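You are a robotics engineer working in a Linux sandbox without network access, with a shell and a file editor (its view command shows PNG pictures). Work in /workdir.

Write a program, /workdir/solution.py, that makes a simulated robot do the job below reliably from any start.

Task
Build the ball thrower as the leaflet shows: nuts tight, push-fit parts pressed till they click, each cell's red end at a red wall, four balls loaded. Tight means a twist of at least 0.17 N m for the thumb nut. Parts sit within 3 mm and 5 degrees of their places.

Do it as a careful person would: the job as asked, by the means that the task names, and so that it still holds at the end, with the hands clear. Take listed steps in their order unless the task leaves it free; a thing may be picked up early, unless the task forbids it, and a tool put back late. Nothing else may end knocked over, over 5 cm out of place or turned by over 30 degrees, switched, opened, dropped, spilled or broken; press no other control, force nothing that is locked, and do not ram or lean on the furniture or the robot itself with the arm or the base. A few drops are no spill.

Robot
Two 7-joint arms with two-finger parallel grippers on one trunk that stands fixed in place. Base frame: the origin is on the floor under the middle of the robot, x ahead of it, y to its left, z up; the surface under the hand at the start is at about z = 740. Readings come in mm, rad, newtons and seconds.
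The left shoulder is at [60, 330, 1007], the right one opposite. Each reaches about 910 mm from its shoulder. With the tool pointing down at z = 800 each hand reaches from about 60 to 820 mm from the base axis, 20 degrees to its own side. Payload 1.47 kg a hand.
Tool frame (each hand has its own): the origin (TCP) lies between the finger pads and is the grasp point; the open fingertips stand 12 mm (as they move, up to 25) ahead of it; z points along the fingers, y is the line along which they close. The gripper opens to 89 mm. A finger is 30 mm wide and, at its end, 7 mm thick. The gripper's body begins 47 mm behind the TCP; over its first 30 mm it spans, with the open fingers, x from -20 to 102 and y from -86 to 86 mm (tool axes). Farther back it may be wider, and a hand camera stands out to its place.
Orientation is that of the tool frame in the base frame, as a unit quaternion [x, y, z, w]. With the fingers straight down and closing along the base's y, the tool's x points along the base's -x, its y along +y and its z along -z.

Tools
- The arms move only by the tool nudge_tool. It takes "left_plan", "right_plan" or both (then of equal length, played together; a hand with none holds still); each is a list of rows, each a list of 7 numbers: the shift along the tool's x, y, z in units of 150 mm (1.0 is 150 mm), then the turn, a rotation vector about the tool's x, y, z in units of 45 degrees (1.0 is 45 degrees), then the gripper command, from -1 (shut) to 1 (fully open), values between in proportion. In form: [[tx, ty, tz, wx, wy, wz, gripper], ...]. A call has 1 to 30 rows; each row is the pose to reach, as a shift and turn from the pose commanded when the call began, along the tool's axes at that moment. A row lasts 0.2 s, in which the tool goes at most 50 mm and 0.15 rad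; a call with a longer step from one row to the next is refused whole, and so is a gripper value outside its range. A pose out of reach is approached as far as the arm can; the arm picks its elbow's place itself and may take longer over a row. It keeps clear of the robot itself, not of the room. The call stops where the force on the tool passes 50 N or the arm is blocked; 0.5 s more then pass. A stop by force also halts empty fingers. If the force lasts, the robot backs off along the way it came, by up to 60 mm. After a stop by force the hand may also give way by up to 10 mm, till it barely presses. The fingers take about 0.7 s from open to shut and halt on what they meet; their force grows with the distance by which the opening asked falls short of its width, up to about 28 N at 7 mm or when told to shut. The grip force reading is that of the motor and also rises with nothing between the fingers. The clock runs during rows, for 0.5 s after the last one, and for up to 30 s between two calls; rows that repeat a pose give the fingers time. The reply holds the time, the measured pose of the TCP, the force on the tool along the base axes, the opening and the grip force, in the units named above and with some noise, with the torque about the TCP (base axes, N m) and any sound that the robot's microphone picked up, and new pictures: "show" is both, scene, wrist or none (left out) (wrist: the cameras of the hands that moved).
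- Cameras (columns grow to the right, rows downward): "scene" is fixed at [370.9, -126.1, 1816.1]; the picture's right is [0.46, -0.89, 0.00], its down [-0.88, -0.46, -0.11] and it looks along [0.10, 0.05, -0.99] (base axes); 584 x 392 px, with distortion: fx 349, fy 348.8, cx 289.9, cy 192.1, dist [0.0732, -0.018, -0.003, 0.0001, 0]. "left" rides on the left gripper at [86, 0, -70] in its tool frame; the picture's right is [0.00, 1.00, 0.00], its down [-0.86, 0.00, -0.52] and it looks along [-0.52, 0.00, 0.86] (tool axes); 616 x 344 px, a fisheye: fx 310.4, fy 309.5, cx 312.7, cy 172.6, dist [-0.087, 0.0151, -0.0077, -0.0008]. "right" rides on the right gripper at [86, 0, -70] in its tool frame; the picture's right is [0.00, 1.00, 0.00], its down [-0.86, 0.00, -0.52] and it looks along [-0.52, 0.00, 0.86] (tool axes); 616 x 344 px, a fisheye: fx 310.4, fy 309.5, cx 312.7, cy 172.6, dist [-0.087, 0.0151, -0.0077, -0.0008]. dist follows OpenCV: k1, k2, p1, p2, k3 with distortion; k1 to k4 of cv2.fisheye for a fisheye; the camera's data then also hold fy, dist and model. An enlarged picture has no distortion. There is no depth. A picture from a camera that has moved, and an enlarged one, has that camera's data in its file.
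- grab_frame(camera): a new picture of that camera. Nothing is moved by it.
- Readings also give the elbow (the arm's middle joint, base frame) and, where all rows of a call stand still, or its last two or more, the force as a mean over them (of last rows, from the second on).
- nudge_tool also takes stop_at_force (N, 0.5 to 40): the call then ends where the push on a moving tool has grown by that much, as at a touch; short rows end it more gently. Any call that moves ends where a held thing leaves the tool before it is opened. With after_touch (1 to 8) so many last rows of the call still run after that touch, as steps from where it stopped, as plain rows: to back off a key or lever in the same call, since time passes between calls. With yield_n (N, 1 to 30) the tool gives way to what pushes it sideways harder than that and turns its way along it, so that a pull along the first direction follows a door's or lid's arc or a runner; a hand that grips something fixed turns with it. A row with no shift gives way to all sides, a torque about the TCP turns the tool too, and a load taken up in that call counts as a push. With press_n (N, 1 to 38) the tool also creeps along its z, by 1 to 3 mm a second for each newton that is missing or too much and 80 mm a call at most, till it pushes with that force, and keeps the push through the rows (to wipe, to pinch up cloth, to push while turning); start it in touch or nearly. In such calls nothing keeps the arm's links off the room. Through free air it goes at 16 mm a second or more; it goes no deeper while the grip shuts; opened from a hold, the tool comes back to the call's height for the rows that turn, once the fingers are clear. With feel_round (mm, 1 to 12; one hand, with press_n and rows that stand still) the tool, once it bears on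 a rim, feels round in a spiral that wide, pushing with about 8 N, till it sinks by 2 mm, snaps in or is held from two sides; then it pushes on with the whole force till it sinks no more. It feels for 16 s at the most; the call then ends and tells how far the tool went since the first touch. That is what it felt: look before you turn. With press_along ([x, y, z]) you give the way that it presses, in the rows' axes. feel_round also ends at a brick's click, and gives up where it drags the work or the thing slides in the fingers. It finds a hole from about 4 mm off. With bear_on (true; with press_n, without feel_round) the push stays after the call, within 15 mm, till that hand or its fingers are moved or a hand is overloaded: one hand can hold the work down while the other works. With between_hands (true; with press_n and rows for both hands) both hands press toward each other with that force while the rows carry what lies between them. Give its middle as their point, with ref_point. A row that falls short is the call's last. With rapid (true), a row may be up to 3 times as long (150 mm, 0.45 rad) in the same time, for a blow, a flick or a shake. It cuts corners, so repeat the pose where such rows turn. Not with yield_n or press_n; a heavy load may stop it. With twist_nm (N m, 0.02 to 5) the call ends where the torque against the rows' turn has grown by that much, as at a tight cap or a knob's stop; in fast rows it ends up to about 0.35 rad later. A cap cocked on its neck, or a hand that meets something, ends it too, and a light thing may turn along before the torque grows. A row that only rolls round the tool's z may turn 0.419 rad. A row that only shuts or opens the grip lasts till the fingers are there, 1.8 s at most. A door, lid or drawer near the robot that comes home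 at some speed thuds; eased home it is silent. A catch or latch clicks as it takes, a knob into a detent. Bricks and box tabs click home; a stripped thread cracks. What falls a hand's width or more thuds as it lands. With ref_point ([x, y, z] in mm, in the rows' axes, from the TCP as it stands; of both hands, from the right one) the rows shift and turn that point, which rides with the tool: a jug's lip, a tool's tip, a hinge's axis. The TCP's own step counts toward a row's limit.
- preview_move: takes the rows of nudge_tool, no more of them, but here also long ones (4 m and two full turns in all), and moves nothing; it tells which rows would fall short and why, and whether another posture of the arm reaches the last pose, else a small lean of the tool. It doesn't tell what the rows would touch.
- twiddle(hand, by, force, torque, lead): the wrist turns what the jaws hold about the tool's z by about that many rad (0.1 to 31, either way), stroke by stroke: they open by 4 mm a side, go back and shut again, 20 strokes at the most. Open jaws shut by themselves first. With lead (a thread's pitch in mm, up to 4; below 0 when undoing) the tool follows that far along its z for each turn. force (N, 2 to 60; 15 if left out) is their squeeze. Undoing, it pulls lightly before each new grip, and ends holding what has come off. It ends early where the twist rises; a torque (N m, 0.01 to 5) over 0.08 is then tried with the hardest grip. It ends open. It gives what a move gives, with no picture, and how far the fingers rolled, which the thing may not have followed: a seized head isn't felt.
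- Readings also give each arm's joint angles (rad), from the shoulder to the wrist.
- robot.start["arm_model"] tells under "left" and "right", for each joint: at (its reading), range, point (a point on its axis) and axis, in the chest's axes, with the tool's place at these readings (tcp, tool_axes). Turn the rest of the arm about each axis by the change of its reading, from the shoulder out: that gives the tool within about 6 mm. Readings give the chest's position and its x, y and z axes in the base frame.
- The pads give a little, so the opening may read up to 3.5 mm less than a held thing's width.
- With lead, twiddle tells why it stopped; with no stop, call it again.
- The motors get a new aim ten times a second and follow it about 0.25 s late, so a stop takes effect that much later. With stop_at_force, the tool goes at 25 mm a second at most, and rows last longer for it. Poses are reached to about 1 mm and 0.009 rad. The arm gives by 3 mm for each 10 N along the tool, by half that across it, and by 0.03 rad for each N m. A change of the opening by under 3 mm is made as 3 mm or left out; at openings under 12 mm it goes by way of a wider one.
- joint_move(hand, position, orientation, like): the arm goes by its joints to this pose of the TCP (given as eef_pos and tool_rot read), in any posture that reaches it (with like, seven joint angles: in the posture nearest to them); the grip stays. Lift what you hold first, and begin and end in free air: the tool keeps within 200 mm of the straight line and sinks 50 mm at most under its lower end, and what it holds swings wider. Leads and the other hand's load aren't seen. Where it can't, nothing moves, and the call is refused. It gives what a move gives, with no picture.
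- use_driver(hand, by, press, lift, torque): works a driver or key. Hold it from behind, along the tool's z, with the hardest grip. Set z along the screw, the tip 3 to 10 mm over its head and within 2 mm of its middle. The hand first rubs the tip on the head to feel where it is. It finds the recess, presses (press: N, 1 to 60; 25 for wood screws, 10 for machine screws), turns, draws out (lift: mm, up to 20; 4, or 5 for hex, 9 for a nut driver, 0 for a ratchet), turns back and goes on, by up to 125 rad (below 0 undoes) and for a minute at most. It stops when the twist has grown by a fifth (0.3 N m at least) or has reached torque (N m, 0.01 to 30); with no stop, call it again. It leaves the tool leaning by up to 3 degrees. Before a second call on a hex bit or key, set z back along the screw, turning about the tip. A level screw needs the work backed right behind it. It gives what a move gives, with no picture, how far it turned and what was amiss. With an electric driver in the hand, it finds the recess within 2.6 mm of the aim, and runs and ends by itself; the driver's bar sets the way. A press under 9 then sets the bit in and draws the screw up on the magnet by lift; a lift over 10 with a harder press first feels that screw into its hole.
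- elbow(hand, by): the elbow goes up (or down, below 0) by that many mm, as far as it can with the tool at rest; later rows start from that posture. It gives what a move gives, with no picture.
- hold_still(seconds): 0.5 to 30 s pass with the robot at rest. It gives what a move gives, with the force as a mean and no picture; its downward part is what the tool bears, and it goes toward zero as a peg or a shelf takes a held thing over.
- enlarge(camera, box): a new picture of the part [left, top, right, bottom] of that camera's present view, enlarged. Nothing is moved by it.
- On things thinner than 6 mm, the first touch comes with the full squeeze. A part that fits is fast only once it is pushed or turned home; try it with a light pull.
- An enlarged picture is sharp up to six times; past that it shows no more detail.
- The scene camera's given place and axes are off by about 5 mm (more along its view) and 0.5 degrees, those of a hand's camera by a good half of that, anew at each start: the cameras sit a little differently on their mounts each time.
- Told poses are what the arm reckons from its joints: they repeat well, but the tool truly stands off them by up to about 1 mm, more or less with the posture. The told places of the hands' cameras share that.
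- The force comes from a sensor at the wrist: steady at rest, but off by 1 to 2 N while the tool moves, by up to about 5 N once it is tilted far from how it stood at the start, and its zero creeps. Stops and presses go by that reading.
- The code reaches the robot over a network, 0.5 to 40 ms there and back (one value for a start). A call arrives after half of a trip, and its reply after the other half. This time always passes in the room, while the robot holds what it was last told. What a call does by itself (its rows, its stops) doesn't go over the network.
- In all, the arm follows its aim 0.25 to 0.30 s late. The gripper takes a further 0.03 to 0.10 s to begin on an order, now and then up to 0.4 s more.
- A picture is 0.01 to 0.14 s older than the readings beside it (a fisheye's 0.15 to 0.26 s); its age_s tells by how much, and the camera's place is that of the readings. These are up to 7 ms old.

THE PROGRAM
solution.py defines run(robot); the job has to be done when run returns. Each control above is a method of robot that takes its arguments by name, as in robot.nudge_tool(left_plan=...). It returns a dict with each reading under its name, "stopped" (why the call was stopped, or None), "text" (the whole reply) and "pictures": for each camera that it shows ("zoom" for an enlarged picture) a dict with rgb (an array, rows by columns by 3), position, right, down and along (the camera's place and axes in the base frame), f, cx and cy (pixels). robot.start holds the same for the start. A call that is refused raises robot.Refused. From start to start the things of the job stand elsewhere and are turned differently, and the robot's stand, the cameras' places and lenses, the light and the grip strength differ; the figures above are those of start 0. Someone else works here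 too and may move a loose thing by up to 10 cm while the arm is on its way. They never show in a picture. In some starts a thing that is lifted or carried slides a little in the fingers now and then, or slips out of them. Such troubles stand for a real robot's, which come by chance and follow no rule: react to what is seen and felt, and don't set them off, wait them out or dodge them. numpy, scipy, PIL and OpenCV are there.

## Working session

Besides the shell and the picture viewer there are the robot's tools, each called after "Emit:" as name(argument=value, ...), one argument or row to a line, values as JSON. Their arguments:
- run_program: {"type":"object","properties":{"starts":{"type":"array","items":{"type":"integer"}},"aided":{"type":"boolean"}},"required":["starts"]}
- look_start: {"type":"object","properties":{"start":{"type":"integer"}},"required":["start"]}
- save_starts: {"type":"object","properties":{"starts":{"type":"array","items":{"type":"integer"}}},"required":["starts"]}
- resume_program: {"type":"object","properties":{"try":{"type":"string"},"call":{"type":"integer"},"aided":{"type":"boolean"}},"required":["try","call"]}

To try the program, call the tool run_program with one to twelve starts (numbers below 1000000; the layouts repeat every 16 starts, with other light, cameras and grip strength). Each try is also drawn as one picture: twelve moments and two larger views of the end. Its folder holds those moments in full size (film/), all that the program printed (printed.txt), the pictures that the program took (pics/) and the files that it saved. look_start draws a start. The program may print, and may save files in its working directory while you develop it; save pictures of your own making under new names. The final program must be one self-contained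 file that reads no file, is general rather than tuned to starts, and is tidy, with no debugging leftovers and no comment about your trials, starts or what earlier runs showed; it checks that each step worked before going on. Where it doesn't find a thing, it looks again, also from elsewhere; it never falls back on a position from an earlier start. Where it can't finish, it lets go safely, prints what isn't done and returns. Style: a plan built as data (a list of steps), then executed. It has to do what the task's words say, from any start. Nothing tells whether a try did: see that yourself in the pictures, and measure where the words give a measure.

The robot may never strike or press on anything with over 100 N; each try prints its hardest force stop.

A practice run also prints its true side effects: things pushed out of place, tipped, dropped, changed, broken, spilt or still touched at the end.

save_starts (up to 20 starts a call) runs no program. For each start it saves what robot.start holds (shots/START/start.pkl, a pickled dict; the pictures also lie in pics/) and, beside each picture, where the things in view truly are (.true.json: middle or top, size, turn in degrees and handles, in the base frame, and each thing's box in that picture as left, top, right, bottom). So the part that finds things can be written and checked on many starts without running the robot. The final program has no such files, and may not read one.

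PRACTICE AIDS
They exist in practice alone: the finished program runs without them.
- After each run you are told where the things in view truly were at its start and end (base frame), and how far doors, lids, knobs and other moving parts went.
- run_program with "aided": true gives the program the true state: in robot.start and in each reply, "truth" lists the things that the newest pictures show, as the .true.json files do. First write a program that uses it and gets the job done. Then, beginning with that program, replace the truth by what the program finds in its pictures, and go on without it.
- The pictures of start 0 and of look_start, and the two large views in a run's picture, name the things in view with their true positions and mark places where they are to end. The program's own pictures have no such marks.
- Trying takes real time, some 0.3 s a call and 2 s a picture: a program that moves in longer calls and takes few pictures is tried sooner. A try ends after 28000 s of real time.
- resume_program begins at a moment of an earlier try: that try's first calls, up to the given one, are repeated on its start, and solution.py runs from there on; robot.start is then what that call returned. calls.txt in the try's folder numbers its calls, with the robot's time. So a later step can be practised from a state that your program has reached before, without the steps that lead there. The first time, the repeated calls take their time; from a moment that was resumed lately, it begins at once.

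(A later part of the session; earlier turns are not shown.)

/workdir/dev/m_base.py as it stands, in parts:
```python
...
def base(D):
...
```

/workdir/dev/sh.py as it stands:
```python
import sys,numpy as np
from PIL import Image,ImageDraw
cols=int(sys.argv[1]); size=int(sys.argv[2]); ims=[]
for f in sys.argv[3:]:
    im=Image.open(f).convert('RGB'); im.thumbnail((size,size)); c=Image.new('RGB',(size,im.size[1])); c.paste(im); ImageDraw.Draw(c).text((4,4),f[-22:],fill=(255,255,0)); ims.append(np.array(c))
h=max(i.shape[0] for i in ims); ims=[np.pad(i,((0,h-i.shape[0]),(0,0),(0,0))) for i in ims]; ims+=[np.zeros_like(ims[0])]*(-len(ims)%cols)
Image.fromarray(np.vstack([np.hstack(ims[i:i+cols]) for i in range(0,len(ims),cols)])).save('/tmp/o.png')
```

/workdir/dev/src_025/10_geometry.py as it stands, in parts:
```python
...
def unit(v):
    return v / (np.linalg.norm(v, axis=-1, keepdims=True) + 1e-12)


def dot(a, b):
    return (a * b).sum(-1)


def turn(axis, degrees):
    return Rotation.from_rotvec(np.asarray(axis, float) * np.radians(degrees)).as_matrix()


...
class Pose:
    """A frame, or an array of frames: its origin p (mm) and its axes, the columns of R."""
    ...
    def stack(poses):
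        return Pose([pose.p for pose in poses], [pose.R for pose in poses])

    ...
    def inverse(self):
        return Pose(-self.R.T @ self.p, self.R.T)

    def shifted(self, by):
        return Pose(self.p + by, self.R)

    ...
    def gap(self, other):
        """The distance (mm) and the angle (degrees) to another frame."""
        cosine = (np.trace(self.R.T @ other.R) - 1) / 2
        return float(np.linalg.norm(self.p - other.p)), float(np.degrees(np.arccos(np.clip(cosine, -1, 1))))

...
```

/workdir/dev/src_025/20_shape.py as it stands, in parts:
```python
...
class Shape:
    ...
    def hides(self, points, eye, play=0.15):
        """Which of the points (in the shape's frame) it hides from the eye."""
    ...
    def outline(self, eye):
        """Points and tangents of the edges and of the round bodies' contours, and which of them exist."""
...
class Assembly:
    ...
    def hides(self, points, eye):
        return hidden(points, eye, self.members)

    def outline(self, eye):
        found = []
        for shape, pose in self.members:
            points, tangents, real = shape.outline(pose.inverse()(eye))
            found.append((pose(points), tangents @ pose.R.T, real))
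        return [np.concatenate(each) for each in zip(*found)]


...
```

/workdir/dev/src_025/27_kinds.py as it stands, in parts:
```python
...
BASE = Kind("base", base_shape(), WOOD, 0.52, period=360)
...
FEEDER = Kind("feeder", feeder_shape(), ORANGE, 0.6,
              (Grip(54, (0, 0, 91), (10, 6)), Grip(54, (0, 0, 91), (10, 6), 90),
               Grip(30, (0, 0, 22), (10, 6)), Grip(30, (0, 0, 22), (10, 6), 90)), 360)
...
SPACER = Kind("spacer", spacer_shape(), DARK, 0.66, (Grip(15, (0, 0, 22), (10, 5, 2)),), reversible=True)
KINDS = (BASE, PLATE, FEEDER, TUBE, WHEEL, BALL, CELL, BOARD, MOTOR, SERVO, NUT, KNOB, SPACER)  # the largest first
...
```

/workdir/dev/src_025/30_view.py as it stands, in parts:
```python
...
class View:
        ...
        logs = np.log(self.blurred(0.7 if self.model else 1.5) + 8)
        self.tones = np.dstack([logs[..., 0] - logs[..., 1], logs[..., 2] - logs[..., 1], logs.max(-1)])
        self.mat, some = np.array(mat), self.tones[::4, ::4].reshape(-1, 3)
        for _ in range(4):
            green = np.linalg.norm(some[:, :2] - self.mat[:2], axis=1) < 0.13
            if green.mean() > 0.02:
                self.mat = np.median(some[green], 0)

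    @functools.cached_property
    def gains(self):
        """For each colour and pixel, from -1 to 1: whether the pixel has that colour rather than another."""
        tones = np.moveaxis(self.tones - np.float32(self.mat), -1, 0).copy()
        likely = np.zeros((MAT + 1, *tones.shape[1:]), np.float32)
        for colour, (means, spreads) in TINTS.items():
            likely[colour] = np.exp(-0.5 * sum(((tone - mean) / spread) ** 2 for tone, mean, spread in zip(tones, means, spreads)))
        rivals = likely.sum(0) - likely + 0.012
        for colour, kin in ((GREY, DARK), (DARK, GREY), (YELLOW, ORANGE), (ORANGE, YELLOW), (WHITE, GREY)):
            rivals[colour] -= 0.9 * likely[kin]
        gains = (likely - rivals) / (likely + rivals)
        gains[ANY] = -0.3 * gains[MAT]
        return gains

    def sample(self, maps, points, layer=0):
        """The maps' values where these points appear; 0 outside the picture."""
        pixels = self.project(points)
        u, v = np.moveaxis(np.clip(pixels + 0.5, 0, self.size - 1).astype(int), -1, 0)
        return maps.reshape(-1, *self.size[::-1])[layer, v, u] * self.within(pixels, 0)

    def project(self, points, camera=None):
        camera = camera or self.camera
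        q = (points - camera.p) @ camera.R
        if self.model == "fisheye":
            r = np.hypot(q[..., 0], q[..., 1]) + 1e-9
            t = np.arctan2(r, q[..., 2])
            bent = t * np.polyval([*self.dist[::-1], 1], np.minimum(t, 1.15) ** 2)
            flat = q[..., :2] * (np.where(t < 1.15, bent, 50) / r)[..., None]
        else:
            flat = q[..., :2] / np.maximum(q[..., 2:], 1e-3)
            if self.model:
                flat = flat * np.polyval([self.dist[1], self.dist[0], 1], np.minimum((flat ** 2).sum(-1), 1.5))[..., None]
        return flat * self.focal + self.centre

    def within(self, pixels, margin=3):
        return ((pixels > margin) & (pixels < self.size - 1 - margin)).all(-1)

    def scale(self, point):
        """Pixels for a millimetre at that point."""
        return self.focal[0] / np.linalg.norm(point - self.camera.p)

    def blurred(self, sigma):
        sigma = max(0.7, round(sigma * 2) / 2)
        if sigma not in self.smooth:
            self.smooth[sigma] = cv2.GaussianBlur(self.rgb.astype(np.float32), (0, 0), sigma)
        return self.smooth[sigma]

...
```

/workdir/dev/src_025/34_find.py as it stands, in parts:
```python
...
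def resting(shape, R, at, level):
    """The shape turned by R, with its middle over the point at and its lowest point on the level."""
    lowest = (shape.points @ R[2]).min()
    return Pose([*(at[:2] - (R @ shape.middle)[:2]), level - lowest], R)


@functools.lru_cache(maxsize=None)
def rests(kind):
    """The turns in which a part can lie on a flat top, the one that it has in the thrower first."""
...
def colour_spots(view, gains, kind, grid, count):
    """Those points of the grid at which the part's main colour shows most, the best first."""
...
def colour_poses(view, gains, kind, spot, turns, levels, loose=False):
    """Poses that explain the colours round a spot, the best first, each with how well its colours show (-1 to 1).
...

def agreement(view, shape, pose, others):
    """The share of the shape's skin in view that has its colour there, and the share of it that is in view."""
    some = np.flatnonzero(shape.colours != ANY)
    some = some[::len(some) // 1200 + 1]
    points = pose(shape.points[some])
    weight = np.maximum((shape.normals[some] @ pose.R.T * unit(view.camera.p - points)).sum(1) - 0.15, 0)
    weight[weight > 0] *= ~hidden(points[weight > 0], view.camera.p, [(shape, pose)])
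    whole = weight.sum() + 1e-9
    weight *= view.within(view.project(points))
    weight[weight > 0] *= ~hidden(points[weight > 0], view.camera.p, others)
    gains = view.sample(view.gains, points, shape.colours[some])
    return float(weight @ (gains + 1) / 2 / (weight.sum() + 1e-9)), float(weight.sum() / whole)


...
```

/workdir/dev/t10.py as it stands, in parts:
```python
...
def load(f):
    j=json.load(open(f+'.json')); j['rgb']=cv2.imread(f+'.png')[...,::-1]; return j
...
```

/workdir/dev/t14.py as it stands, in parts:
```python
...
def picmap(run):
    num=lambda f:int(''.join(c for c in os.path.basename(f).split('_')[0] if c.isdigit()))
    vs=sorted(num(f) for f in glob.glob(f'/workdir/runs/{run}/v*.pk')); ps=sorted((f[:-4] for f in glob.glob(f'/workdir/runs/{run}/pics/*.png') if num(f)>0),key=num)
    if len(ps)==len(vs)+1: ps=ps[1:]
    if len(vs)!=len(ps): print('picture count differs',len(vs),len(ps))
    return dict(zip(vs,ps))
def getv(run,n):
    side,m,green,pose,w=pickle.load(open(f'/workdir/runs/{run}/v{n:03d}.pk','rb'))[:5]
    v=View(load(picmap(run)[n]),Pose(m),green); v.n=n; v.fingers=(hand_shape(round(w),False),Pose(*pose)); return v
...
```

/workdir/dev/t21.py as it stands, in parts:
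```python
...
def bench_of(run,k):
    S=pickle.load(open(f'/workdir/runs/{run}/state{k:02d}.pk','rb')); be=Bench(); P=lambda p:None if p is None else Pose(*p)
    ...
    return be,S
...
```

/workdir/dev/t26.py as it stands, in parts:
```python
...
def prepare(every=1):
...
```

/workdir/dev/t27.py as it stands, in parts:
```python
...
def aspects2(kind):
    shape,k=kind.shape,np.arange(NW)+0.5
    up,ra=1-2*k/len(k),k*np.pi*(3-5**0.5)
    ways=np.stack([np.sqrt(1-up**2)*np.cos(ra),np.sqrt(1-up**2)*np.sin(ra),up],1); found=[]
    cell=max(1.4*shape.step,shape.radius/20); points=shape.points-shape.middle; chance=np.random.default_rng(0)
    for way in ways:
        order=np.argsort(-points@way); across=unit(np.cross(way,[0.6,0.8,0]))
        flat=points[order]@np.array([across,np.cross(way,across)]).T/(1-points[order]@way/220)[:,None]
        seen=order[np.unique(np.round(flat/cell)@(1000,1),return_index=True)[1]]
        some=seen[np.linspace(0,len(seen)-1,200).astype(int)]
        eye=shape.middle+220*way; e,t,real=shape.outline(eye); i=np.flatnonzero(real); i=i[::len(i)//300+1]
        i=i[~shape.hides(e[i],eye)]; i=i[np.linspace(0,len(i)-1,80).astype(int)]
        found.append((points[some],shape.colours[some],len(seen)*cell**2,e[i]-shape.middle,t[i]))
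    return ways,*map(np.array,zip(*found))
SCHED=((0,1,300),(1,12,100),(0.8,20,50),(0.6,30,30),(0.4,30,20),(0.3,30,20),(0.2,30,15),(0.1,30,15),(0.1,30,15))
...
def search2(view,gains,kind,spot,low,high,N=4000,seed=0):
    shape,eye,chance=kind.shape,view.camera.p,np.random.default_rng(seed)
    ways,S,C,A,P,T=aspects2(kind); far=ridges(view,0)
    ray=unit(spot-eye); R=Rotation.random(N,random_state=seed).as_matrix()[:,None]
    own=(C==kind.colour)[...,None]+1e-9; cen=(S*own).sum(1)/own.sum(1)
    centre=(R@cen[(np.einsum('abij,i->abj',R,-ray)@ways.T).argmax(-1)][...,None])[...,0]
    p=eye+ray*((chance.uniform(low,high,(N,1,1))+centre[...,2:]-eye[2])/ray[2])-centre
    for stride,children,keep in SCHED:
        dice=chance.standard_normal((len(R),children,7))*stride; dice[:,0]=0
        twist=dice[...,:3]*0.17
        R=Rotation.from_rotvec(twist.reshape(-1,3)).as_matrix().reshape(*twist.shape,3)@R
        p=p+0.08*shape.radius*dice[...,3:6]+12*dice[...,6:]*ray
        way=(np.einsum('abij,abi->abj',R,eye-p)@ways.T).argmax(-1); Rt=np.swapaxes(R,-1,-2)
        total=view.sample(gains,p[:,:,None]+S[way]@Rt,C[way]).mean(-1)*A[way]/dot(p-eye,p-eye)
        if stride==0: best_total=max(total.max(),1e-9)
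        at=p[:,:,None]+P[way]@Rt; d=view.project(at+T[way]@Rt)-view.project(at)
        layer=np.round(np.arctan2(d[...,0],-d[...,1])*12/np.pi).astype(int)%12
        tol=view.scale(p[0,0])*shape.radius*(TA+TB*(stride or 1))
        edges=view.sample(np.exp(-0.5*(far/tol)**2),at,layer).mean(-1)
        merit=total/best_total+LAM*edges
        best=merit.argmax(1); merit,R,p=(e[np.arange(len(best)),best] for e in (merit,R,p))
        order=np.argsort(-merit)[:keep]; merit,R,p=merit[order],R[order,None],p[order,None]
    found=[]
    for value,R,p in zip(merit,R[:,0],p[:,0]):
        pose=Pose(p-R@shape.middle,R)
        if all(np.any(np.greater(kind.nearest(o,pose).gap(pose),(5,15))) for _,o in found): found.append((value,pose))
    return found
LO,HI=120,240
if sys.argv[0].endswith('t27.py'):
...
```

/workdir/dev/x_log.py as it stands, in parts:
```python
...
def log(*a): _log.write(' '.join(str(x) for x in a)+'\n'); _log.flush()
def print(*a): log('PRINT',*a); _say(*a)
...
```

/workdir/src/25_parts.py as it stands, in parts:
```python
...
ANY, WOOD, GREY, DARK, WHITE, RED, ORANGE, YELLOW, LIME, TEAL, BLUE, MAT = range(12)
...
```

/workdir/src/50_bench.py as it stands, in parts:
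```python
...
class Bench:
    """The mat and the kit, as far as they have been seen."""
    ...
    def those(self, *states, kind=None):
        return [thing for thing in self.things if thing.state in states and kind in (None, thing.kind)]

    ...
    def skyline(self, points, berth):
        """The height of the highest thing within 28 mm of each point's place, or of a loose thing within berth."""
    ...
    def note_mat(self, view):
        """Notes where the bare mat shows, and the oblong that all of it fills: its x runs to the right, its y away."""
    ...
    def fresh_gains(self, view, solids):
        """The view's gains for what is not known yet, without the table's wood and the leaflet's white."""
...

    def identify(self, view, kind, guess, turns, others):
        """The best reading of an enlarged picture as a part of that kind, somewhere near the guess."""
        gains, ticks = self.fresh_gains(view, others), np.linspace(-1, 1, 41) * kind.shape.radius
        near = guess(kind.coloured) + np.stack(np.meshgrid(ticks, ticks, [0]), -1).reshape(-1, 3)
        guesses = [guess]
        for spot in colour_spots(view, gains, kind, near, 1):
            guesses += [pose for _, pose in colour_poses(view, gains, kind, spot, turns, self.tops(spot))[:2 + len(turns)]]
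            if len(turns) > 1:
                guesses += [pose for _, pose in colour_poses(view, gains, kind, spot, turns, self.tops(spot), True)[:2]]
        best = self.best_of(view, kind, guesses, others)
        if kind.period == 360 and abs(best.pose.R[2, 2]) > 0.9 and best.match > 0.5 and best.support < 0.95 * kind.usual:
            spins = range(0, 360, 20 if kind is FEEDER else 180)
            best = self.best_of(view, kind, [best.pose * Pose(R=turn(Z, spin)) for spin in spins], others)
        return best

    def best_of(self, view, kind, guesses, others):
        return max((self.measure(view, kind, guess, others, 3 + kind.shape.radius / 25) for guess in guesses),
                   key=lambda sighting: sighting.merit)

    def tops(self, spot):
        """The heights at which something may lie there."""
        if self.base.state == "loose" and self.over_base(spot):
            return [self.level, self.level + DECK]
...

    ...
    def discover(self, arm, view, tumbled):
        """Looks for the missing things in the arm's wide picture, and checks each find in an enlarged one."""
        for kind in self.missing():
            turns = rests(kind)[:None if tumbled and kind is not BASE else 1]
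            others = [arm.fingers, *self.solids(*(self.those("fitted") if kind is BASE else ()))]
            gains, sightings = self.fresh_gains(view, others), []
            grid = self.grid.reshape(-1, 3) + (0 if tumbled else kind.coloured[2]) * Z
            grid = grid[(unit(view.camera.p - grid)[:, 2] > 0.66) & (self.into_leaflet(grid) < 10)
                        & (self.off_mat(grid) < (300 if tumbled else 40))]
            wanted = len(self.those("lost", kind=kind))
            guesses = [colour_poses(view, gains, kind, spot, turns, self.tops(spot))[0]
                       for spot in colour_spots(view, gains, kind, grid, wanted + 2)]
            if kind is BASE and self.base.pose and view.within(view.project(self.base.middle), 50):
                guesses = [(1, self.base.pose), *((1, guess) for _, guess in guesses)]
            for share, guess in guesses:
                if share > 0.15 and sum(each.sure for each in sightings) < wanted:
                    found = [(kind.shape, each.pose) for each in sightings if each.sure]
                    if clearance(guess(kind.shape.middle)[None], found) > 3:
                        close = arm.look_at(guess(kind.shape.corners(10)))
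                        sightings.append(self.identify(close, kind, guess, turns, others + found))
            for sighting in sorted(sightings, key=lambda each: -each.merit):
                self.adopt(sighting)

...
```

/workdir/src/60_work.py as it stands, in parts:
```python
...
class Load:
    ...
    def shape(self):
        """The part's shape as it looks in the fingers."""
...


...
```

```bash
cd /workdir; python3 - <<'E'
s=open('dev/t27.py').read()
s=s.replace("points=shape.points-shape.middle;","points=shape.points-kind.coloured;").replace("eye=shape.middle+220*way","eye=kind.coloured+220*way").replace("e[i]-shape.middle","e[i]-kind.coloured").replace("Pose(p-R@shape.middle,R)","Pose(p-R@kind.coloured,R)")
s=s.replace("    for stride,children,keep in SCHED:","    p=p+JIT*min(shape.radius,40)*chance.standard_normal((N,1,3))*chance.random((N,1,1))\n    for stride,children,keep in SCHED:")
s=s.replace("p=p+0.08*shape.radius*dice[...,3:6]+12*dice[...,6:]*ray","p=p+(0.05*shape.radius+1.5)*dice[...,3:6]+12*dice[...,6:]*ray")
s=s.replace("merit=total/best_total+LAM*edges","merit=total/best_total+LAM*edges-np.maximum(0,np.maximum(low-p[...,2],p[...,2]-high))/50")
s=s.replace("LO,HI=120,240","LO,HI=150,300; JIT=0.3")
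open('dev/t27.py','w').write(s)
E
export OMP_NUM_THREADS=1; (python3 dev/t27.py "pass" v > /tmp/r1.txt &  python3 dev/t27.py "LAM=3" > /tmp/r2.txt; wait); cat /tmp/r1.txt /tmp/r2.txt;  (python3 dev/t27.py "LAM=3;TB=0.03" > /tmp/r1.txt &  python3 dev/t27.py "LAM=2;SCHED=((0,1,600),(1,10,300),(0.8,10,150),(0.7,15,80),(0.5,20,50),(0.4,30,30),(0.3,30,20),(0.2,30,15),(0.1,30,15),(0.1,30,15))" v > /tmp/r2.txt; wait); cat /tmp/r1.txt /tmp/r2.txt
```

```text
026_start7 255 thumb nut 0.7 [0.5  0.5  0.17 0.34 0.56 0.34] [0.09 0.51 0.15]
026_start7 254 thumb nut 0.7 [0.34 0.45 0.42 0.26 0.23 0.22] [ 5.95 -2.02 -1.33]
026_start7 935 feeder 0.53 [0.28 0.23 0.25 0.25 0.2  0.2 ] [-16.18 -67.81  71.99]
025_start1 163 knob 0.51 [0.42 0.42 0.44 0.44 0.44 0.44] [  0.26  -0.32 -16.95]
025_start1 21 spacer 0.78 [0.64 0.64 0.56 0.56] [-2.   57.84 -4.18]
025_start1 10 tube 0.75 [0.2  0.13 0.13 0.17 0.15 0.17] [-15.98 -42.65 204.85]
026_start2 705 feeder 0.57 [0.38 0.26 0.21 0.21 0.24 0.26] [-0.46 -0.72  0.72]
026_start2 207 clamp plate 0.83 [0.5  0.71 0.47 0.65 0.52 0.48] [-87.15  38.61  46.19]
026_start2 14 motor 0.49 [0.42 0.42 0.42 0.42 0.42 0.42] [ 1.55 59.88 -0.09]
026_start2 10 tube 0.7 [0.13 0.1  0.11 0.12 0.11 0.13] [-49.68 -75.79 157.36]
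026_start2 9 feeder 0.58 [0.17 0.18 0.17 0.31 0.18 0.22] [-17.24  -4.88  54.25]
026_start7 1011 tube 0.59 [0.19 0.12 0.15 0.13 0.17 0.15] [23.5   5.3  -1.82]
026_start7 355 flywheel 0.66 [0.57 0.58 0.58] [ 10.29   1.53 -18.84]
026_start7 9 tube 0.57 [0.21 0.13 0.15 0.12 0.15 0.14] [-26.6  -34.73 197.68]
nut 12/14 feeder 8/11 knob 6/7 cell 9/9 plate 4/5 motor 10/11 servo 6/6 board 6/6 flywheel 14/15 spacer 10/11 tube 2/6 all 87 / 101 116s
nut 13/14 feeder 9/11 knob 7/7 cell 9/9 plate 4/5 motor 10/11 servo 6/6 board 6/6 flywheel 14/15 spacer 10/11 tube 5/6 all 93 / 101 118s
nut 12/14 feeder 9/11 knob 7/7 cell 9/9 plate 4/5 motor 11/11 servo 6/6 board 6/6 flywheel 14/15 spacer 10/11 tube 3/6 all 91 / 101 122s
026_start7 352 thumb nut 0.7 [0.44 0.26 0.38 0.26 0.29 0.25] [ 4.27  0.27 -1.32]
026_start7 255 thumb nut 0.7 [0.48 0.49 0.52 0.34 0.27 0.3 ] [ 4.   -1.72 -1.81]
026_start7 254 thumb nut 0.7 [0.44 0.32 0.4  0.21 0.49 0.26] [ 4.03 -1.78 -1.85]
026_start7 935 feeder 0.53 [0.22 0.21 0.2  0.22 0.19 0.18] [-12.39 -63.97  66.66]
025_start1 21 spacer 0.78 [0.55 0.65 0.64] [-2.34 58.62 26.91]
025_start1 10 tube 0.75 [0.17 0.19 0.16 0.19 0.16 0.19] [-15.87 -42.28 204.78]
026_start2 9 feeder 0.58 [0.27 0.36 0.36 0.35 0.35 0.36] [21.85 -3.65 50.87]
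026_start7 9 tube 0.57 [0.23 0.13 0.14 0.13 0.15 0.12] [-33.06 -30.1  198.13]
nut 11/14 feeder 9/11 knob 7/7 cell 9/9 plate 5/5 motor 11/11 servo 6/6 board 6/6 flywheel 15/15 spacer 10/11 tube 4/6 all 93 / 101 138s
```

```bash
cd /workdir; python3 - <<'E'
import json
for s in (0,3,7):
    seen=set()
    for c in ['scene','left','right']:
        for t in json.load(open(f'shots/{s}/pics/000_{c}.true.json'))['things']:
            if t['name'] not in seen: seen.add(t['name']); print(s,t['name'],t.get('centre'),t.get('size'),end=' | ')
    print()
E
grep -n " base \[" runs/026_start2/log.txt | awk -F'[][]' '{split($2,a," "); if (a[1]^2+a[2]^2>16 || a[3]^2>4) print}' | cut -c1-120; grep -n "identify base\|base is not" runs/026_start2/log.txt | cut -c1-150; grep -n "force" runs/026_start2/log.txt | grep -v "stop_at_force" | cut -c1-250 | head
```

```text
0 thrower base [514.0, -47.0, 781.0] [240.0, 170.0, 65.0] | 0 clamp plate [554.0, -216.0, 760.0] [218.0, 42.0, 5.0] | 0 motor [514.0, 123.0, 781.0] [24.0, 24.0, 67.0] | 0 spacer [449.0, 121.0, 764.0] [15.0, 15.0, 31.0] | 0 practice ball [589.0, 276.0, 768.0] [40.0, 40.0, 40.0] | 0 thumb nut [450.0, 242.0, 755.0] [25.0, 25.0, 15.0] | 0 flywheel [676.0, -287.0, 759.0] [56.0, 56.0, 22.0] | 0 lithium cell [469.0, -378.0, 757.0] [65.0, 18.0, 18.0] | 
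3 thrower base [541.0, -1.0, 781.0] [240.0, 170.0, 65.0] | 3 clamp plate [556.0, -174.0, 760.0] [218.0, 42.0, 5.0] | 3 motor [566.0, 167.0, 781.0] [24.0, 24.0, 67.0] | 3 spacer [502.0, 175.0, 764.0] [15.0, 15.0, 31.0] | 3 practice ball [663.0, 307.0, 768.0] [40.0, 40.0, 40.0] | 3 thumb nut [521.0, 293.0, 755.0] [25.0, 25.0, 15.0] | 3 flywheel [666.0, -263.0, 759.0] [56.0, 56.0, 22.0] | 3 lithium cell [448.0, -322.0, 757.0] [65.0, 18.0, 18.0] | 
7 thrower base [613.0, 21.0, 781.0] [240.0, 170.0, 65.0] | 7 clamp plate [637.0, -151.0, 760.0] [218.0, 42.0, 5.0] | 7 motor [628.0, 190.0, 781.0] [24.0, 24.0, 67.0] | 7 spacer [563.0, 195.0, 764.0] [15.0, 15.0, 31.0] | 7 practice ball [717.0, 335.0, 768.0] [40.0, 40.0, 40.0] | 7 thumb nut [576.0, 314.0, 755.0] [25.0, 25.0, 15.0] | 7 flywheel [752.0, -233.0, 759.0] [56.0, 56.0, 22.0] | 7 lithium cell [537.0, -305.0, 757.0] [65.0, 18.0, 18.0] | 
3:   #7 identify base at [519.65  28.04 748.29] up [ 0. -0.  1.] sup 0.53 match 0.85 flat True sure True cpu 0.9
```

```bash
cd /workdir; python3 dev/sh.py 3 420 shots/1/pics/000_scene.png shots/4/pics/000_scene.png shots/6/pics/000_scene.png shots/9/pics/000_scene.png shots/11/pics/000_scene.png shots/14/pics/000_scene.png
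```

```text
(no output)
```

View /tmp/o.png

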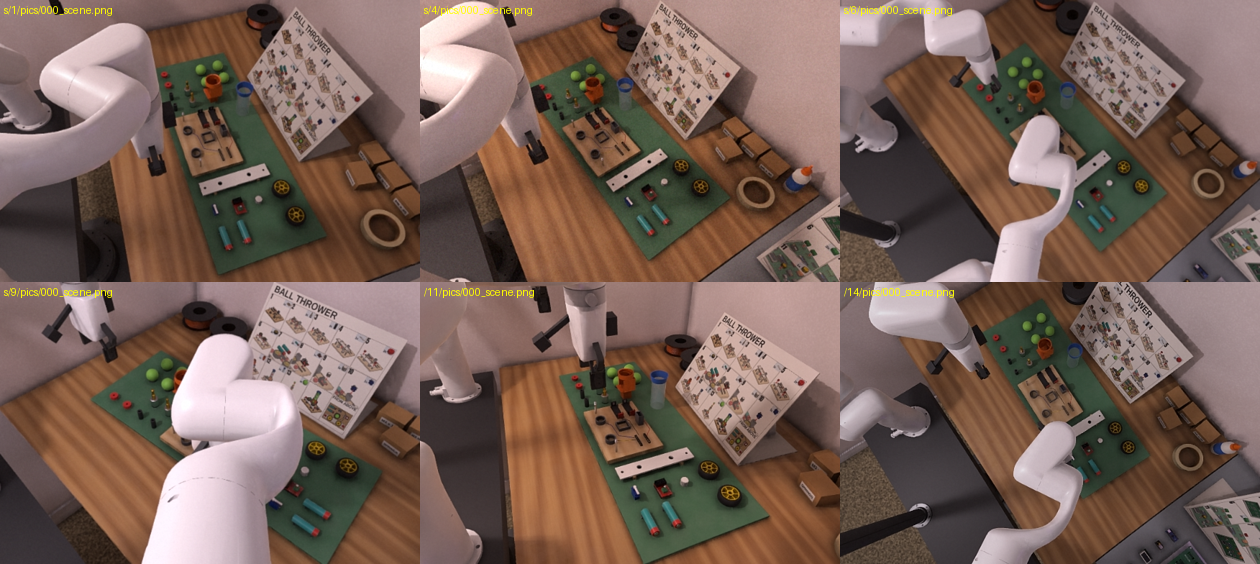

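```bash
cd /workdir; rm -rf dev/src_026; cp -r src dev/src_026; python3 - <<'E'
import re
p='src/34_find.py'; s=open(p).read()
a=s.index('@functools.lru_cache(maxsize=None)\ndef aspects'); b=s.index('def agreement')
new='''def spread_over(items, count):
    return items[np.linspace(0, len(items) - 1, count).astype(int)]


@functools.lru_cache(maxsize=None)
def aspects(kind):
    """Directions all round a part, and what shows from each, reckoned from the middle of its main colour.

    That is: its area, bits of its skin with their colours, and bits of its edges with their tangents.
    """
    shape, middle, k = kind.shape, kind.coloured, np.arange(300) + 0.5
    up, round_about = 1 - 2 * k / len(k), k * np.pi * (3 - 5 ** 0.5)
    ways = np.stack([np.sqrt(1 - up ** 2) * np.cos(round_about), np.sqrt(1 - up ** 2) * np.sin(round_about), up], 1)
    skin, cell, far, found = shape.points - middle, max(1.4 * shape.step, shape.radius / 35), 190 + shape.radius, []
    ways = ways[up > 0.3] if kind is BASE else ways
    for way in ways:
        order, across, eye = np.argsort(-skin @ way), unit(np.cross(way, [0.6, 0.8, 0.0])), middle + far * way
        flat = skin[order] @ np.transpose([across, np.cross(way, across)]) / (1 - skin[order] @ way / far)[:, None]
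        nearest = order[np.unique(np.round(flat / cell) @ (1000, 1), return_index=True)[1]]
        points, tangents, real = shape.outline(eye)
        edges = spread_over(np.flatnonzero(real), 250)
        edges = spread_over(edges[~shape.hides(points[edges], eye)], 80)
        some = spread_over(nearest, 700 if kind is BASE else 200)
        found.append((len(nearest) * cell ** 2, skin[some], shape.colours[some], points[edges] - middle, tangents[edges]))
    return ways, *map(np.array, zip(*found))


def evolve(view, gains, kind, poses, rounds, loose):
    """Breeds poses of the middle of a part's main colour toward those that explain the picture best.

    rounds: for each, the stride, the children of each pose, and how many are kept. Unless the part is loose,
    they only slide and spin. Returns the part's distinct poses, the best first, each with how well its colours show.
    """
    ways, areas, skins, colours, edges, tangents = aspects(kind)
    eye, chance, radius = view.camera.p, np.random.default_rng(0), min(kind.shape.radius, 80)
    R, p, most = poses.R[:, None], poses.p[:, None], None
    for stride, children, keep in rounds:
        dice = stride * chance.standard_normal((len(R), children, 7)) * (np.arange(children) > 0)[:, None]
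        twist = dice[..., :3] * ((0.17, 0.17, 0.17) if loose else (0, 0, 0.3))
        R = Rotation.from_rotvec(twist.reshape(-1, 3)).as_matrix().reshape(*twist.shape, 3) @ R
        p = p + ((0.05 * radius + 1.5) * dice[..., 3:6] + 12 * dice[..., 6:] * unit(p - eye) if loose
                 else 0.3 * radius * dice[..., 3:6] * (1, 1, 0))
        way, axes = (np.einsum("abij,abi->abj", R, eye - p) @ ways.T).argmax(-1), np.swapaxes(R, -1, -2)
        gain = view.sample(gains, p[:, :, None] + skins[way] @ axes, colours[way]).mean(-1)
        merit = gain * areas[way] / dot(p - eye, p - eye)
        most = most or max(merit.max(), 1e-9)
        if loose:
            points = p[:, :, None] + edges[way] @ axes
            off = view.off_edges(points, tangents[way] @ axes) / (view.scale(p[0, 0]) * radius * (0.015 + 0.04 * stride))
            merit += 3 * most * np.exp(-0.5 * off ** 2).mean(-1)
        kept = np.argsort(-merit.max(1))[:keep]
        kept = kept, merit.argmax(1)[kept]
        R, p, shares = R[kept][:, None], p[kept][:, None], (gain / np.where(colours == ANY, 0.15, 1).mean(1)[way])[kept]
    found = []
    for share, R, p in zip(shares, R[:, 0], p[:, 0]):
        pose = Pose(p - R @ kind.coloured, R)
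        if all(np.any(np.greater(kind.nearest(other, pose).gap(pose), (5, 15))) for _, other in found):
            found.append((share, pose))
    return found


def on_sight(view, spot, R, anchors, heights):
    """Poses turned by R whose origins are at these heights, and whose anchors appear where the spot does."""
    eye, anchors = view.camera.p, (R @ anchors[..., None])[..., 0]
    return Pose(eye + np.outer((heights + anchors[:, 2] - eye[2]) / (spot - eye)[2], spot - eye) - anchors, R)


def flat_poses(view, gains, kind, spot, turns, levels):
    """Poses that explain the colours round a spot, for a part that lies in one of these turns on one of the levels."""
    lying = Pose.stack([resting(kind.shape, turn(Z, yaw) @ R, spot, level) for R in turns for level in levels
                        for yaw in range(0, 360 if kind.period or abs(R[2, 2]) < 0.9 else 1, 15)]) * Pose(kind.coloured)
    chance, anchors = np.random.default_rng(0), kind.shape.points[kind.shape.colours == kind.colour] - kind.coloured
    lying = lying[np.arange(max(150, 25 * len(lying.p))) % len(lying.p)]
    poses = on_sight(view, spot, lying.R, chance.choice(anchors, len(lying.p)), lying.p[:, 2])
    rounds = ((0, 1, 15 * len(turns) + 15), (0.7, 30, 30), (0.5, 30, 20), (0.3, 30, 15), (0.2, 30, 12), (0.1, 30, 12), (0.05, 30, 12))
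    return evolve(view, gains, kind, poses, rounds, False)


def loose_poses(view, gains, kind, spot, low, high, count=4000):
    """Poses that explain the colours and edges round a spot, for a part that leans any way between two heights."""
    chance = np.random.default_rng(0)
    anchors = 0.3 * min(kind.shape.radius, 40) * chance.standard_normal((count, 3)) * chance.random((count, 1))
    poses = on_sight(view, spot, Rotation.random(count, 0).as_matrix(), anchors, chance.uniform(low, high, count))
    rounds = ((1, 1, 600), (1, 10, 300), (0.8, 10, 150), (0.7, 15, 80), (0.5, 20, 50), (0.4, 30, 30), (0.3, 30, 20),
              (0.2, 30, 15), (0.1, 30, 15), (0.1, 30, 15))
    return evolve(view, gains, kind, poses, rounds, True)


'''
open(p,'w').write(s[:a]+new+s[b:])
p='src/30_view.py'; s=open(p).read()
s=s.replace('''    def project(self, points, camera=None):''','''    @functools.cached_property
    def edge_gaps(self):
        """For each of twelve directions and each pixel, the distance to the nearest edge that faces that way."""
        across, downward = (cv2.Sobel(np.log(self.blurred(1.5) + 25), -1, *axis) for axis in ((1, 0), (0, 1)))
        edge = cv2.Canny(np.int16(1000 * across), np.int16(1000 * downward), 150, 300, L2gradient=True) > 0
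        twice = np.arctan2(2 * dot(across, downward), dot(across, across) - dot(downward, downward))
        return np.array([cv2.distanceTransform(np.uint8(~edge | (np.cos(twice - k * np.pi / 6) < 0.85)), cv2.DIST_L2, 3)
                         for k in range(12)])

    def off_edges(self, points, tangents):
        """How far (px) these points appear from edges that run along their tangents."""
        along = self.project(points + tangents) - self.project(points)
        facing = np.round(np.arctan2(along[..., 0], -along[..., 1]) * 12 / np.pi).astype(int) % 12
        return self.sample(self.edge_gaps, points, facing, 100)

    def project(self, points, camera=None):''')
s=s.replace('''    def sample(self, maps, points, layer=0):
        """The maps' values where these points appear; 0 outside the picture."""''','''    def sample(self, maps, points, layer=0, outside=0):
        """The maps' values where these points appear."""''')
s=s.replace("return maps.reshape(-1, *self.size[::-1])[layer, v, u] * self.within(pixels, 0)","return np.where(self.within(pixels, 0), maps.reshape(-1, *self.size[::-1])[layer, v, u], outside)")
open(p,'w').write(s)
p='src/50_bench.py'; s=open(p).read()
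a=s.index('    def identify(self'); b=s.index('    def best_of')
s=s[:a]+'''    def identify(self, view, kind, guess, turns, others):
        """The best reading of an enlarged picture as a part of that kind, somewhere near the guess.

        With more than one turn that it may lie in, it may also be propped up on other things.
        """
        gains, ticks = self.fresh_gains(view, others), np.linspace(-1, 1, 41) * kind.shape.radius
        near = guess(kind.coloured) + np.stack(np.meshgrid(ticks, ticks, [0]), -1).reshape(-1, 3)
        guesses = [guess]
        for spot in colour_spots(view, gains, kind, near, 1):
            guesses += [pose for _, pose in flat_poses(view, gains, kind, spot, turns, self.tops(spot))[:2 + len(turns)]]
            if len(turns) > 1:
                top = self.skyline(np.linspace(spot, (spot + view.camera.p) / 2), 28).max() + kind.shape.radius
                guesses += [pose for _, pose in loose_poses(view, gains, kind, spot, self.level, min(top, self.level + 130))[:6]]
        best = self.best_of(view, kind, guesses, others)
        if not best.sure:
            best = self.best_of(view, kind, [best.pose], others)
        if kind.period == 360 and abs(best.pose.R[2, 2]) > 0.9 and best.match > 0.5 and best.support < 0.95 * kind.usual:
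            spins = range(0, 360, 20 if kind is FEEDER else 180)
            best = self.best_of(view, kind, [best.pose * Pose(R=turn(Z, spin)) for spin in spins], others)
        return best

'''+s[b:]
s=s.replace("guesses = [colour_poses(view","guesses = [flat_poses(view")
open(p,'w').write(s)
E
cat > dev/t28.py <<'E'
# replays: (a) loose benchmark through identify; (b) surveys through discover
import os; SRC=os.environ.get('SRC')
exec(open('/workdir/dev/t26.py').read())
if SRC:
    for _f in sorted(glob.glob(SRC+'/[0-9]*.py')): exec(compile(open(_f).read(),_f,'exec'))
    KK={k.name:k for k in KINDS}
def loose_test():
    ok={}; t=time.time()
    for run,n,kind,be,v,others,gains,spot,P,sup in prepare():
        g=resting(kind.shape,kind.upright,spot,be.level); g=g.shifted(spot+8*Z-g(kind.coloured))
        b=be.identify(v,kind,g,rests(kind),others); good=b.support>0.88*sup
        ok.setdefault(kind.name,[]).append(good)
        if not good: print(run,n,kind.name,sup,round(b.support,2),b.likely,b.pose.p-P,b.pose.R[2])
    print(' '.join(f'{k.split()[-1]} {sum(v)}/{len(v)}' for k,v in ok.items()),'all',sum(map(sum,ok.values())),'/',sum(map(len,ok.values())),f'{(time.time()-t):.0f}s')
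class Replay:
    def __init__(s,run,zooms,view): s.run,s.zooms,s.fingers,s.view=run,zooms,view.fingers,view; s.n=0
    def look_at(s,points):
        s.n+=1; want=unit(points.mean(0)-s.view.camera.p)
        if not s.zooms: return s.view
        n=max(s.zooms,key=lambda n:np.array(json.load(open(picmap(s.run)[n]+'.json'))['along'])@want); v=getv(s.run,n)
        return v if v.within(v.project(points.mean(0)),100) else s.view
def survey_test(run):
    be0,S=bench_of(run,0); be=Bench(); pm=picmap(run); ns=[n for n in pm if n<=S['calls']]; t=time.time(); looks=0
    for n in ns:
        if pm[n].endswith('zoom'): continue
        v=getv(run,n); be.note_mat(v); zs=list(itertools.takewhile(lambda m:pm[m].endswith('zoom'),[m for m in ns if m>n]))
        if zs: arm=Replay(run,zs,v); be.discover(arm,v,False); looks+=arm.n
    bad=[]
    for a in be0.those('loose'):
        c=[a.kind.nearest(b.pose,a.pose).gap(a.pose) for b in be.those('loose',kind=a.kind)]
        if not c or min(c)[0]>4 or min(c)[1]>6: bad.append((a.kind.name,np.round(min(c)) if c else None))
    print(run,'zooms',looks,'of',len([n for n in ns if pm[n].endswith('zoom')]),'bad',bad,f'{time.time()-t:.0f}s',flush=True)
if sys.argv[0].endswith('t28.py'):
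    if sys.argv[1]=='loose': loose_test()
    else:
        for run in sys.argv[1:]: survey_test(run)
E
export OMP_NUM_THREADS=1; ls runs/*/state00.pk | cut -d/ -f2 | tr '\n' ' '; (python3 dev/t28.py loose > /tmp/r1.txt 2>&1 &  python3 dev/t28.py 026_start7 026_start2 025_start1 025_start4 022_start6 > /tmp/r2.txt 2>&1; wait); cat /tmp/r1.txt /tmp/r2.txt
```

```text
010_start0 011_start0 013_start16 019_start112 019_start32 019_start48 019_start64 019_start80 019_start96 021_start0 021_start13 022_start13 022_start6 024_start1 024_start4 025_start1 025_start4 026_start2 026_start7 026_start7 255 thumb nut 0.7 0.49 True [ 4.87  0.04 -2.58] [-0.06 -0.26  0.96]
026_start7 935 feeder 0.53 0.2 False [ -4.81 -60.91  57.34] [-0.24  0.4  -0.88]
025_start1 21 spacer 0.78 0.65 True [-2.27 58.47 27.09] [-0.01  0.02 -1.  ]
025_start1 10 tube 0.75 0.19 False [-13.3  -50.37 203.05] [ 0.29  0.41 -0.87]
026_start2 327 flywheel 0.56 0.41 True [ 43.51  26.74 -30.96] [-0.  0.  1.]
026_start2 14 motor 0.49 0.42 True [ 1.55 59.86 -0.06] [0. 0. 1.]
026_start2 9 feeder 0.58 0.36 False [29.63  8.9  33.92] [-0.04 -0.6  -0.8 ]
026_start7 9 tube 0.57 0.12 False [-33.8  -23.03  23.45] [1.   0.   0.04]
nut 13/14 feeder 9/11 knob 7/7 cell 9/9 plate 5/5 motor 10/11 servo 6/6 board 6/6 flywheel 14/15 spacer 10/11 tube 4/6 all 93 / 101 174s
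026_start7 zooms 29 of 21 bad [('spacer', array([27.,  0.])), ('spacer', array([35.,  3.])), ('cell', array([5., 3.])), ('tube', None)] 22s
026_start2 zooms 25 of 21 bad [('spacer', array([19.,  1.])), ('spacer', array([20.,  0.])), ('clamp plate', array([4., 0.])), ('thumb nut', array([6., 3.]))] 14s
025_start1 zooms 22 of 44 bad [('spacer', array([19.,  1.])), ('spacer', array([18.,  1.])), ('clamp plate', array([342.,  85.]))] 13s
025_start4 zooms 27 of 29 bad [('spacer', array([12.,  1.]))] 15s
022_start6 zooms 23 of 24 bad [('spacer', array([493.,  11.])), ('spacer', array([443.,  11.]))] 11s
```

```bash
cd /workdir; export OMP_NUM_THREADS=1; sed -i 's/^def survey_test(run):/def survey_test(run,V=os.environ.get("V")):/' dev/t28.py; (SRC=/workdir/dev/src_026 python3 dev/t28.py 026_start7 026_start2 025_start1 025_start4 022_start6 > /tmp/r2.txt 2>&1; wait); cat /tmp/r2.txt; grep -m8 "identify spacer\|identify tube" runs/026_start7/log.txt
```

```text
026_start7 zooms 30 of 21 bad [('spacer', array([27.,  0.])), ('spacer', array([23.,  3.])), ('cell', array([5., 3.])), ('tube', None)] 20s
026_start2 zooms 26 of 21 bad [('spacer', array([20.,  1.])), ('spacer', array([19.,  0.])), ('clamp plate', array([4., 0.])), ('thumb nut', array([6., 3.]))] 15s
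025_start1 zooms 22 of 44 bad [('spacer', array([18.,  1.])), ('spacer', array([19.,  1.])), ('clamp plate', array([342.,  85.]))] 12s
025_start4 zooms 25 of 29 bad [('spacer', array([12.,  1.]))] 11s
022_start6 zooms 24 of 24 bad [] 11s
   #9 identify tube at [-84.93 164.54   0.05] up [ 0. -0.  1.] sup 0.57 match 0.76 flat True sure True cpu 0.3
   #16 identify spacer at [-228.56  -61.82   -5.53] up [ 0.02 -0.02  1.  ] sup 0.64 match 0.92 flat False sure True cpu 0.3
   #17 identify spacer at [-169.96  -60.03   -0.27] up [0. 0. 1.] sup 0.60 match 0.89 flat True sure True cpu 0.3
   #129 identify spacer at [-110.8   -52.52   17.75] up [-0.    0.01  1.  ] sup 0.87 match 0.71 flat False sure True cpu 1.0
   #158 identify spacer at [-223.97  -59.79    0.  ] up [-0.  0.  1.] sup 0.79 match 0.88 flat True sure True cpu 1.0
   #1006 identify tube at [-134.41   92.14   23.5 ] up [1.   0.   0.04] sup 0.11 match 0.84 flat True sure False cpu 1.0
   #1007 identify tube at [-131.16  107.92   23.66] up [1.   0.   0.04] sup 0.12 match 0.84 flat True sure False cpu 0.9
   #1010 identify tube at [-187.31   78.63    0.75] up [ 0. -0.  1.] sup 0.54 match 0.81 flat True sure False cpu 1.1
```

```bash
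cd /workdir; export OMP_NUM_THREADS=1; cat > /tmp/a.py <<'E'
exec(open('/workdir/dev/t28.py').read())
_id=Bench.identify
def idn(self,view,kind,guess,turns,others):
    s=_id(self,view,kind,guess,turns,others)
    if kind is SPACER: print('  ',view.n,view.size,self.base.pose.inverse()(guess.p),self.base.pose.inverse()(s.pose.p),s.pose.R[2],round(s.support,2),round(s.match,2),s.flat,s.sure)
    return s
Bench.identify=idn
survey_test('025_start4'); survey_test('022_start6')
E
python3 /tmp/a.py; grep -m3 "identify spacer" runs/025_start4/log.txt;  grep -m3 "identify spacer" runs/022_start6/log.txt
```

```text
   6 [616 344] [217.57 162.3    0.  ] [221.67 154.87  -0.01] [0. 0. 1.] 0.33 0.56 True False
   8 [616 616] [130.46 -45.02   0.  ] [129.28 -44.58  -0.09] [ 0.01 -0.    1.  ] 0.27 0.25 True False
   6 [616 344] [219.59 162.24  -0.  ] [222.61 162.42  -2.9 ] [-0.08  0.21  0.97] 0.38 0.61 False False
   8 [616 616] [131.95 -44.51   0.  ] [129.29 -44.59  -0.09] [ 0.01 -0.    1.  ] 0.26 0.25 True False
   22 [616 344] [-225.38  -60.9     0.  ] [-227.15  -62.88  -12.06] [-0.03 -0.01  1.  ] 0.56 0.75 False True
   49 [616 616] [-169.92  -60.06    0.  ] [-170.56  -61.1     0.12] [-0.01  0.    1.  ] 0.55 0.74 True True
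025_start4 zooms 27 of 29 bad [('spacer', array([12.,  1.]))] 17s
   6 [616 344] [228.03 129.63   0.  ] [230.63 134.25   5.83] [ 0.01 -0.19  0.98] 0.42 0.58 False False
   6 [616 344] [216.31 159.69   0.  ] [230.09 134.06  -0.01] [-0. -0.  1.] 0.34 0.6 True False
   6 [616 344] [222.46 133.82   0.  ] [231.03 134.58   5.4 ] [ 0.01 -0.19  0.98] 0.43 0.58 False False
022_start6 zooms 23 of 24 bad [('spacer', array([493.,  11.])), ('spacer', array([443.,  11.]))] 11s
   #18 identify spacer at [228.91 169.21   0.05] up [-0. -0.  1.] sup 0.21 match 0.73 flat True sure False cpu 0.2
   #19 identify spacer at [228.92 169.3    0.  ] up [-0. -0.  1.] sup 0.23 match 0.74 flat True sure False cpu 0.2
   #31 identify spacer at [-225.85  -61.35    0.16] up [-0.   -0.01  1.  ] sup 0.71 match 0.70 flat True sure True cpu 0.2
   #15 identify spacer at [238.74 130.17  -0.1 ] up [ 0. -0.  1.] sup 0.21 match 0.70 flat True sure False cpu 0.2
   #16 identify spacer at [226.53 167.68   0.06] up [-0.  0.  1.] sup 0.20 match 0.74 flat True sure False cpu 0.2
   #17 identify spacer at [226.08 167.23   0.03] up [-0.01  0.    1.  ] sup 0.22 match 0.74 flat True sure False cpu 0.2
```

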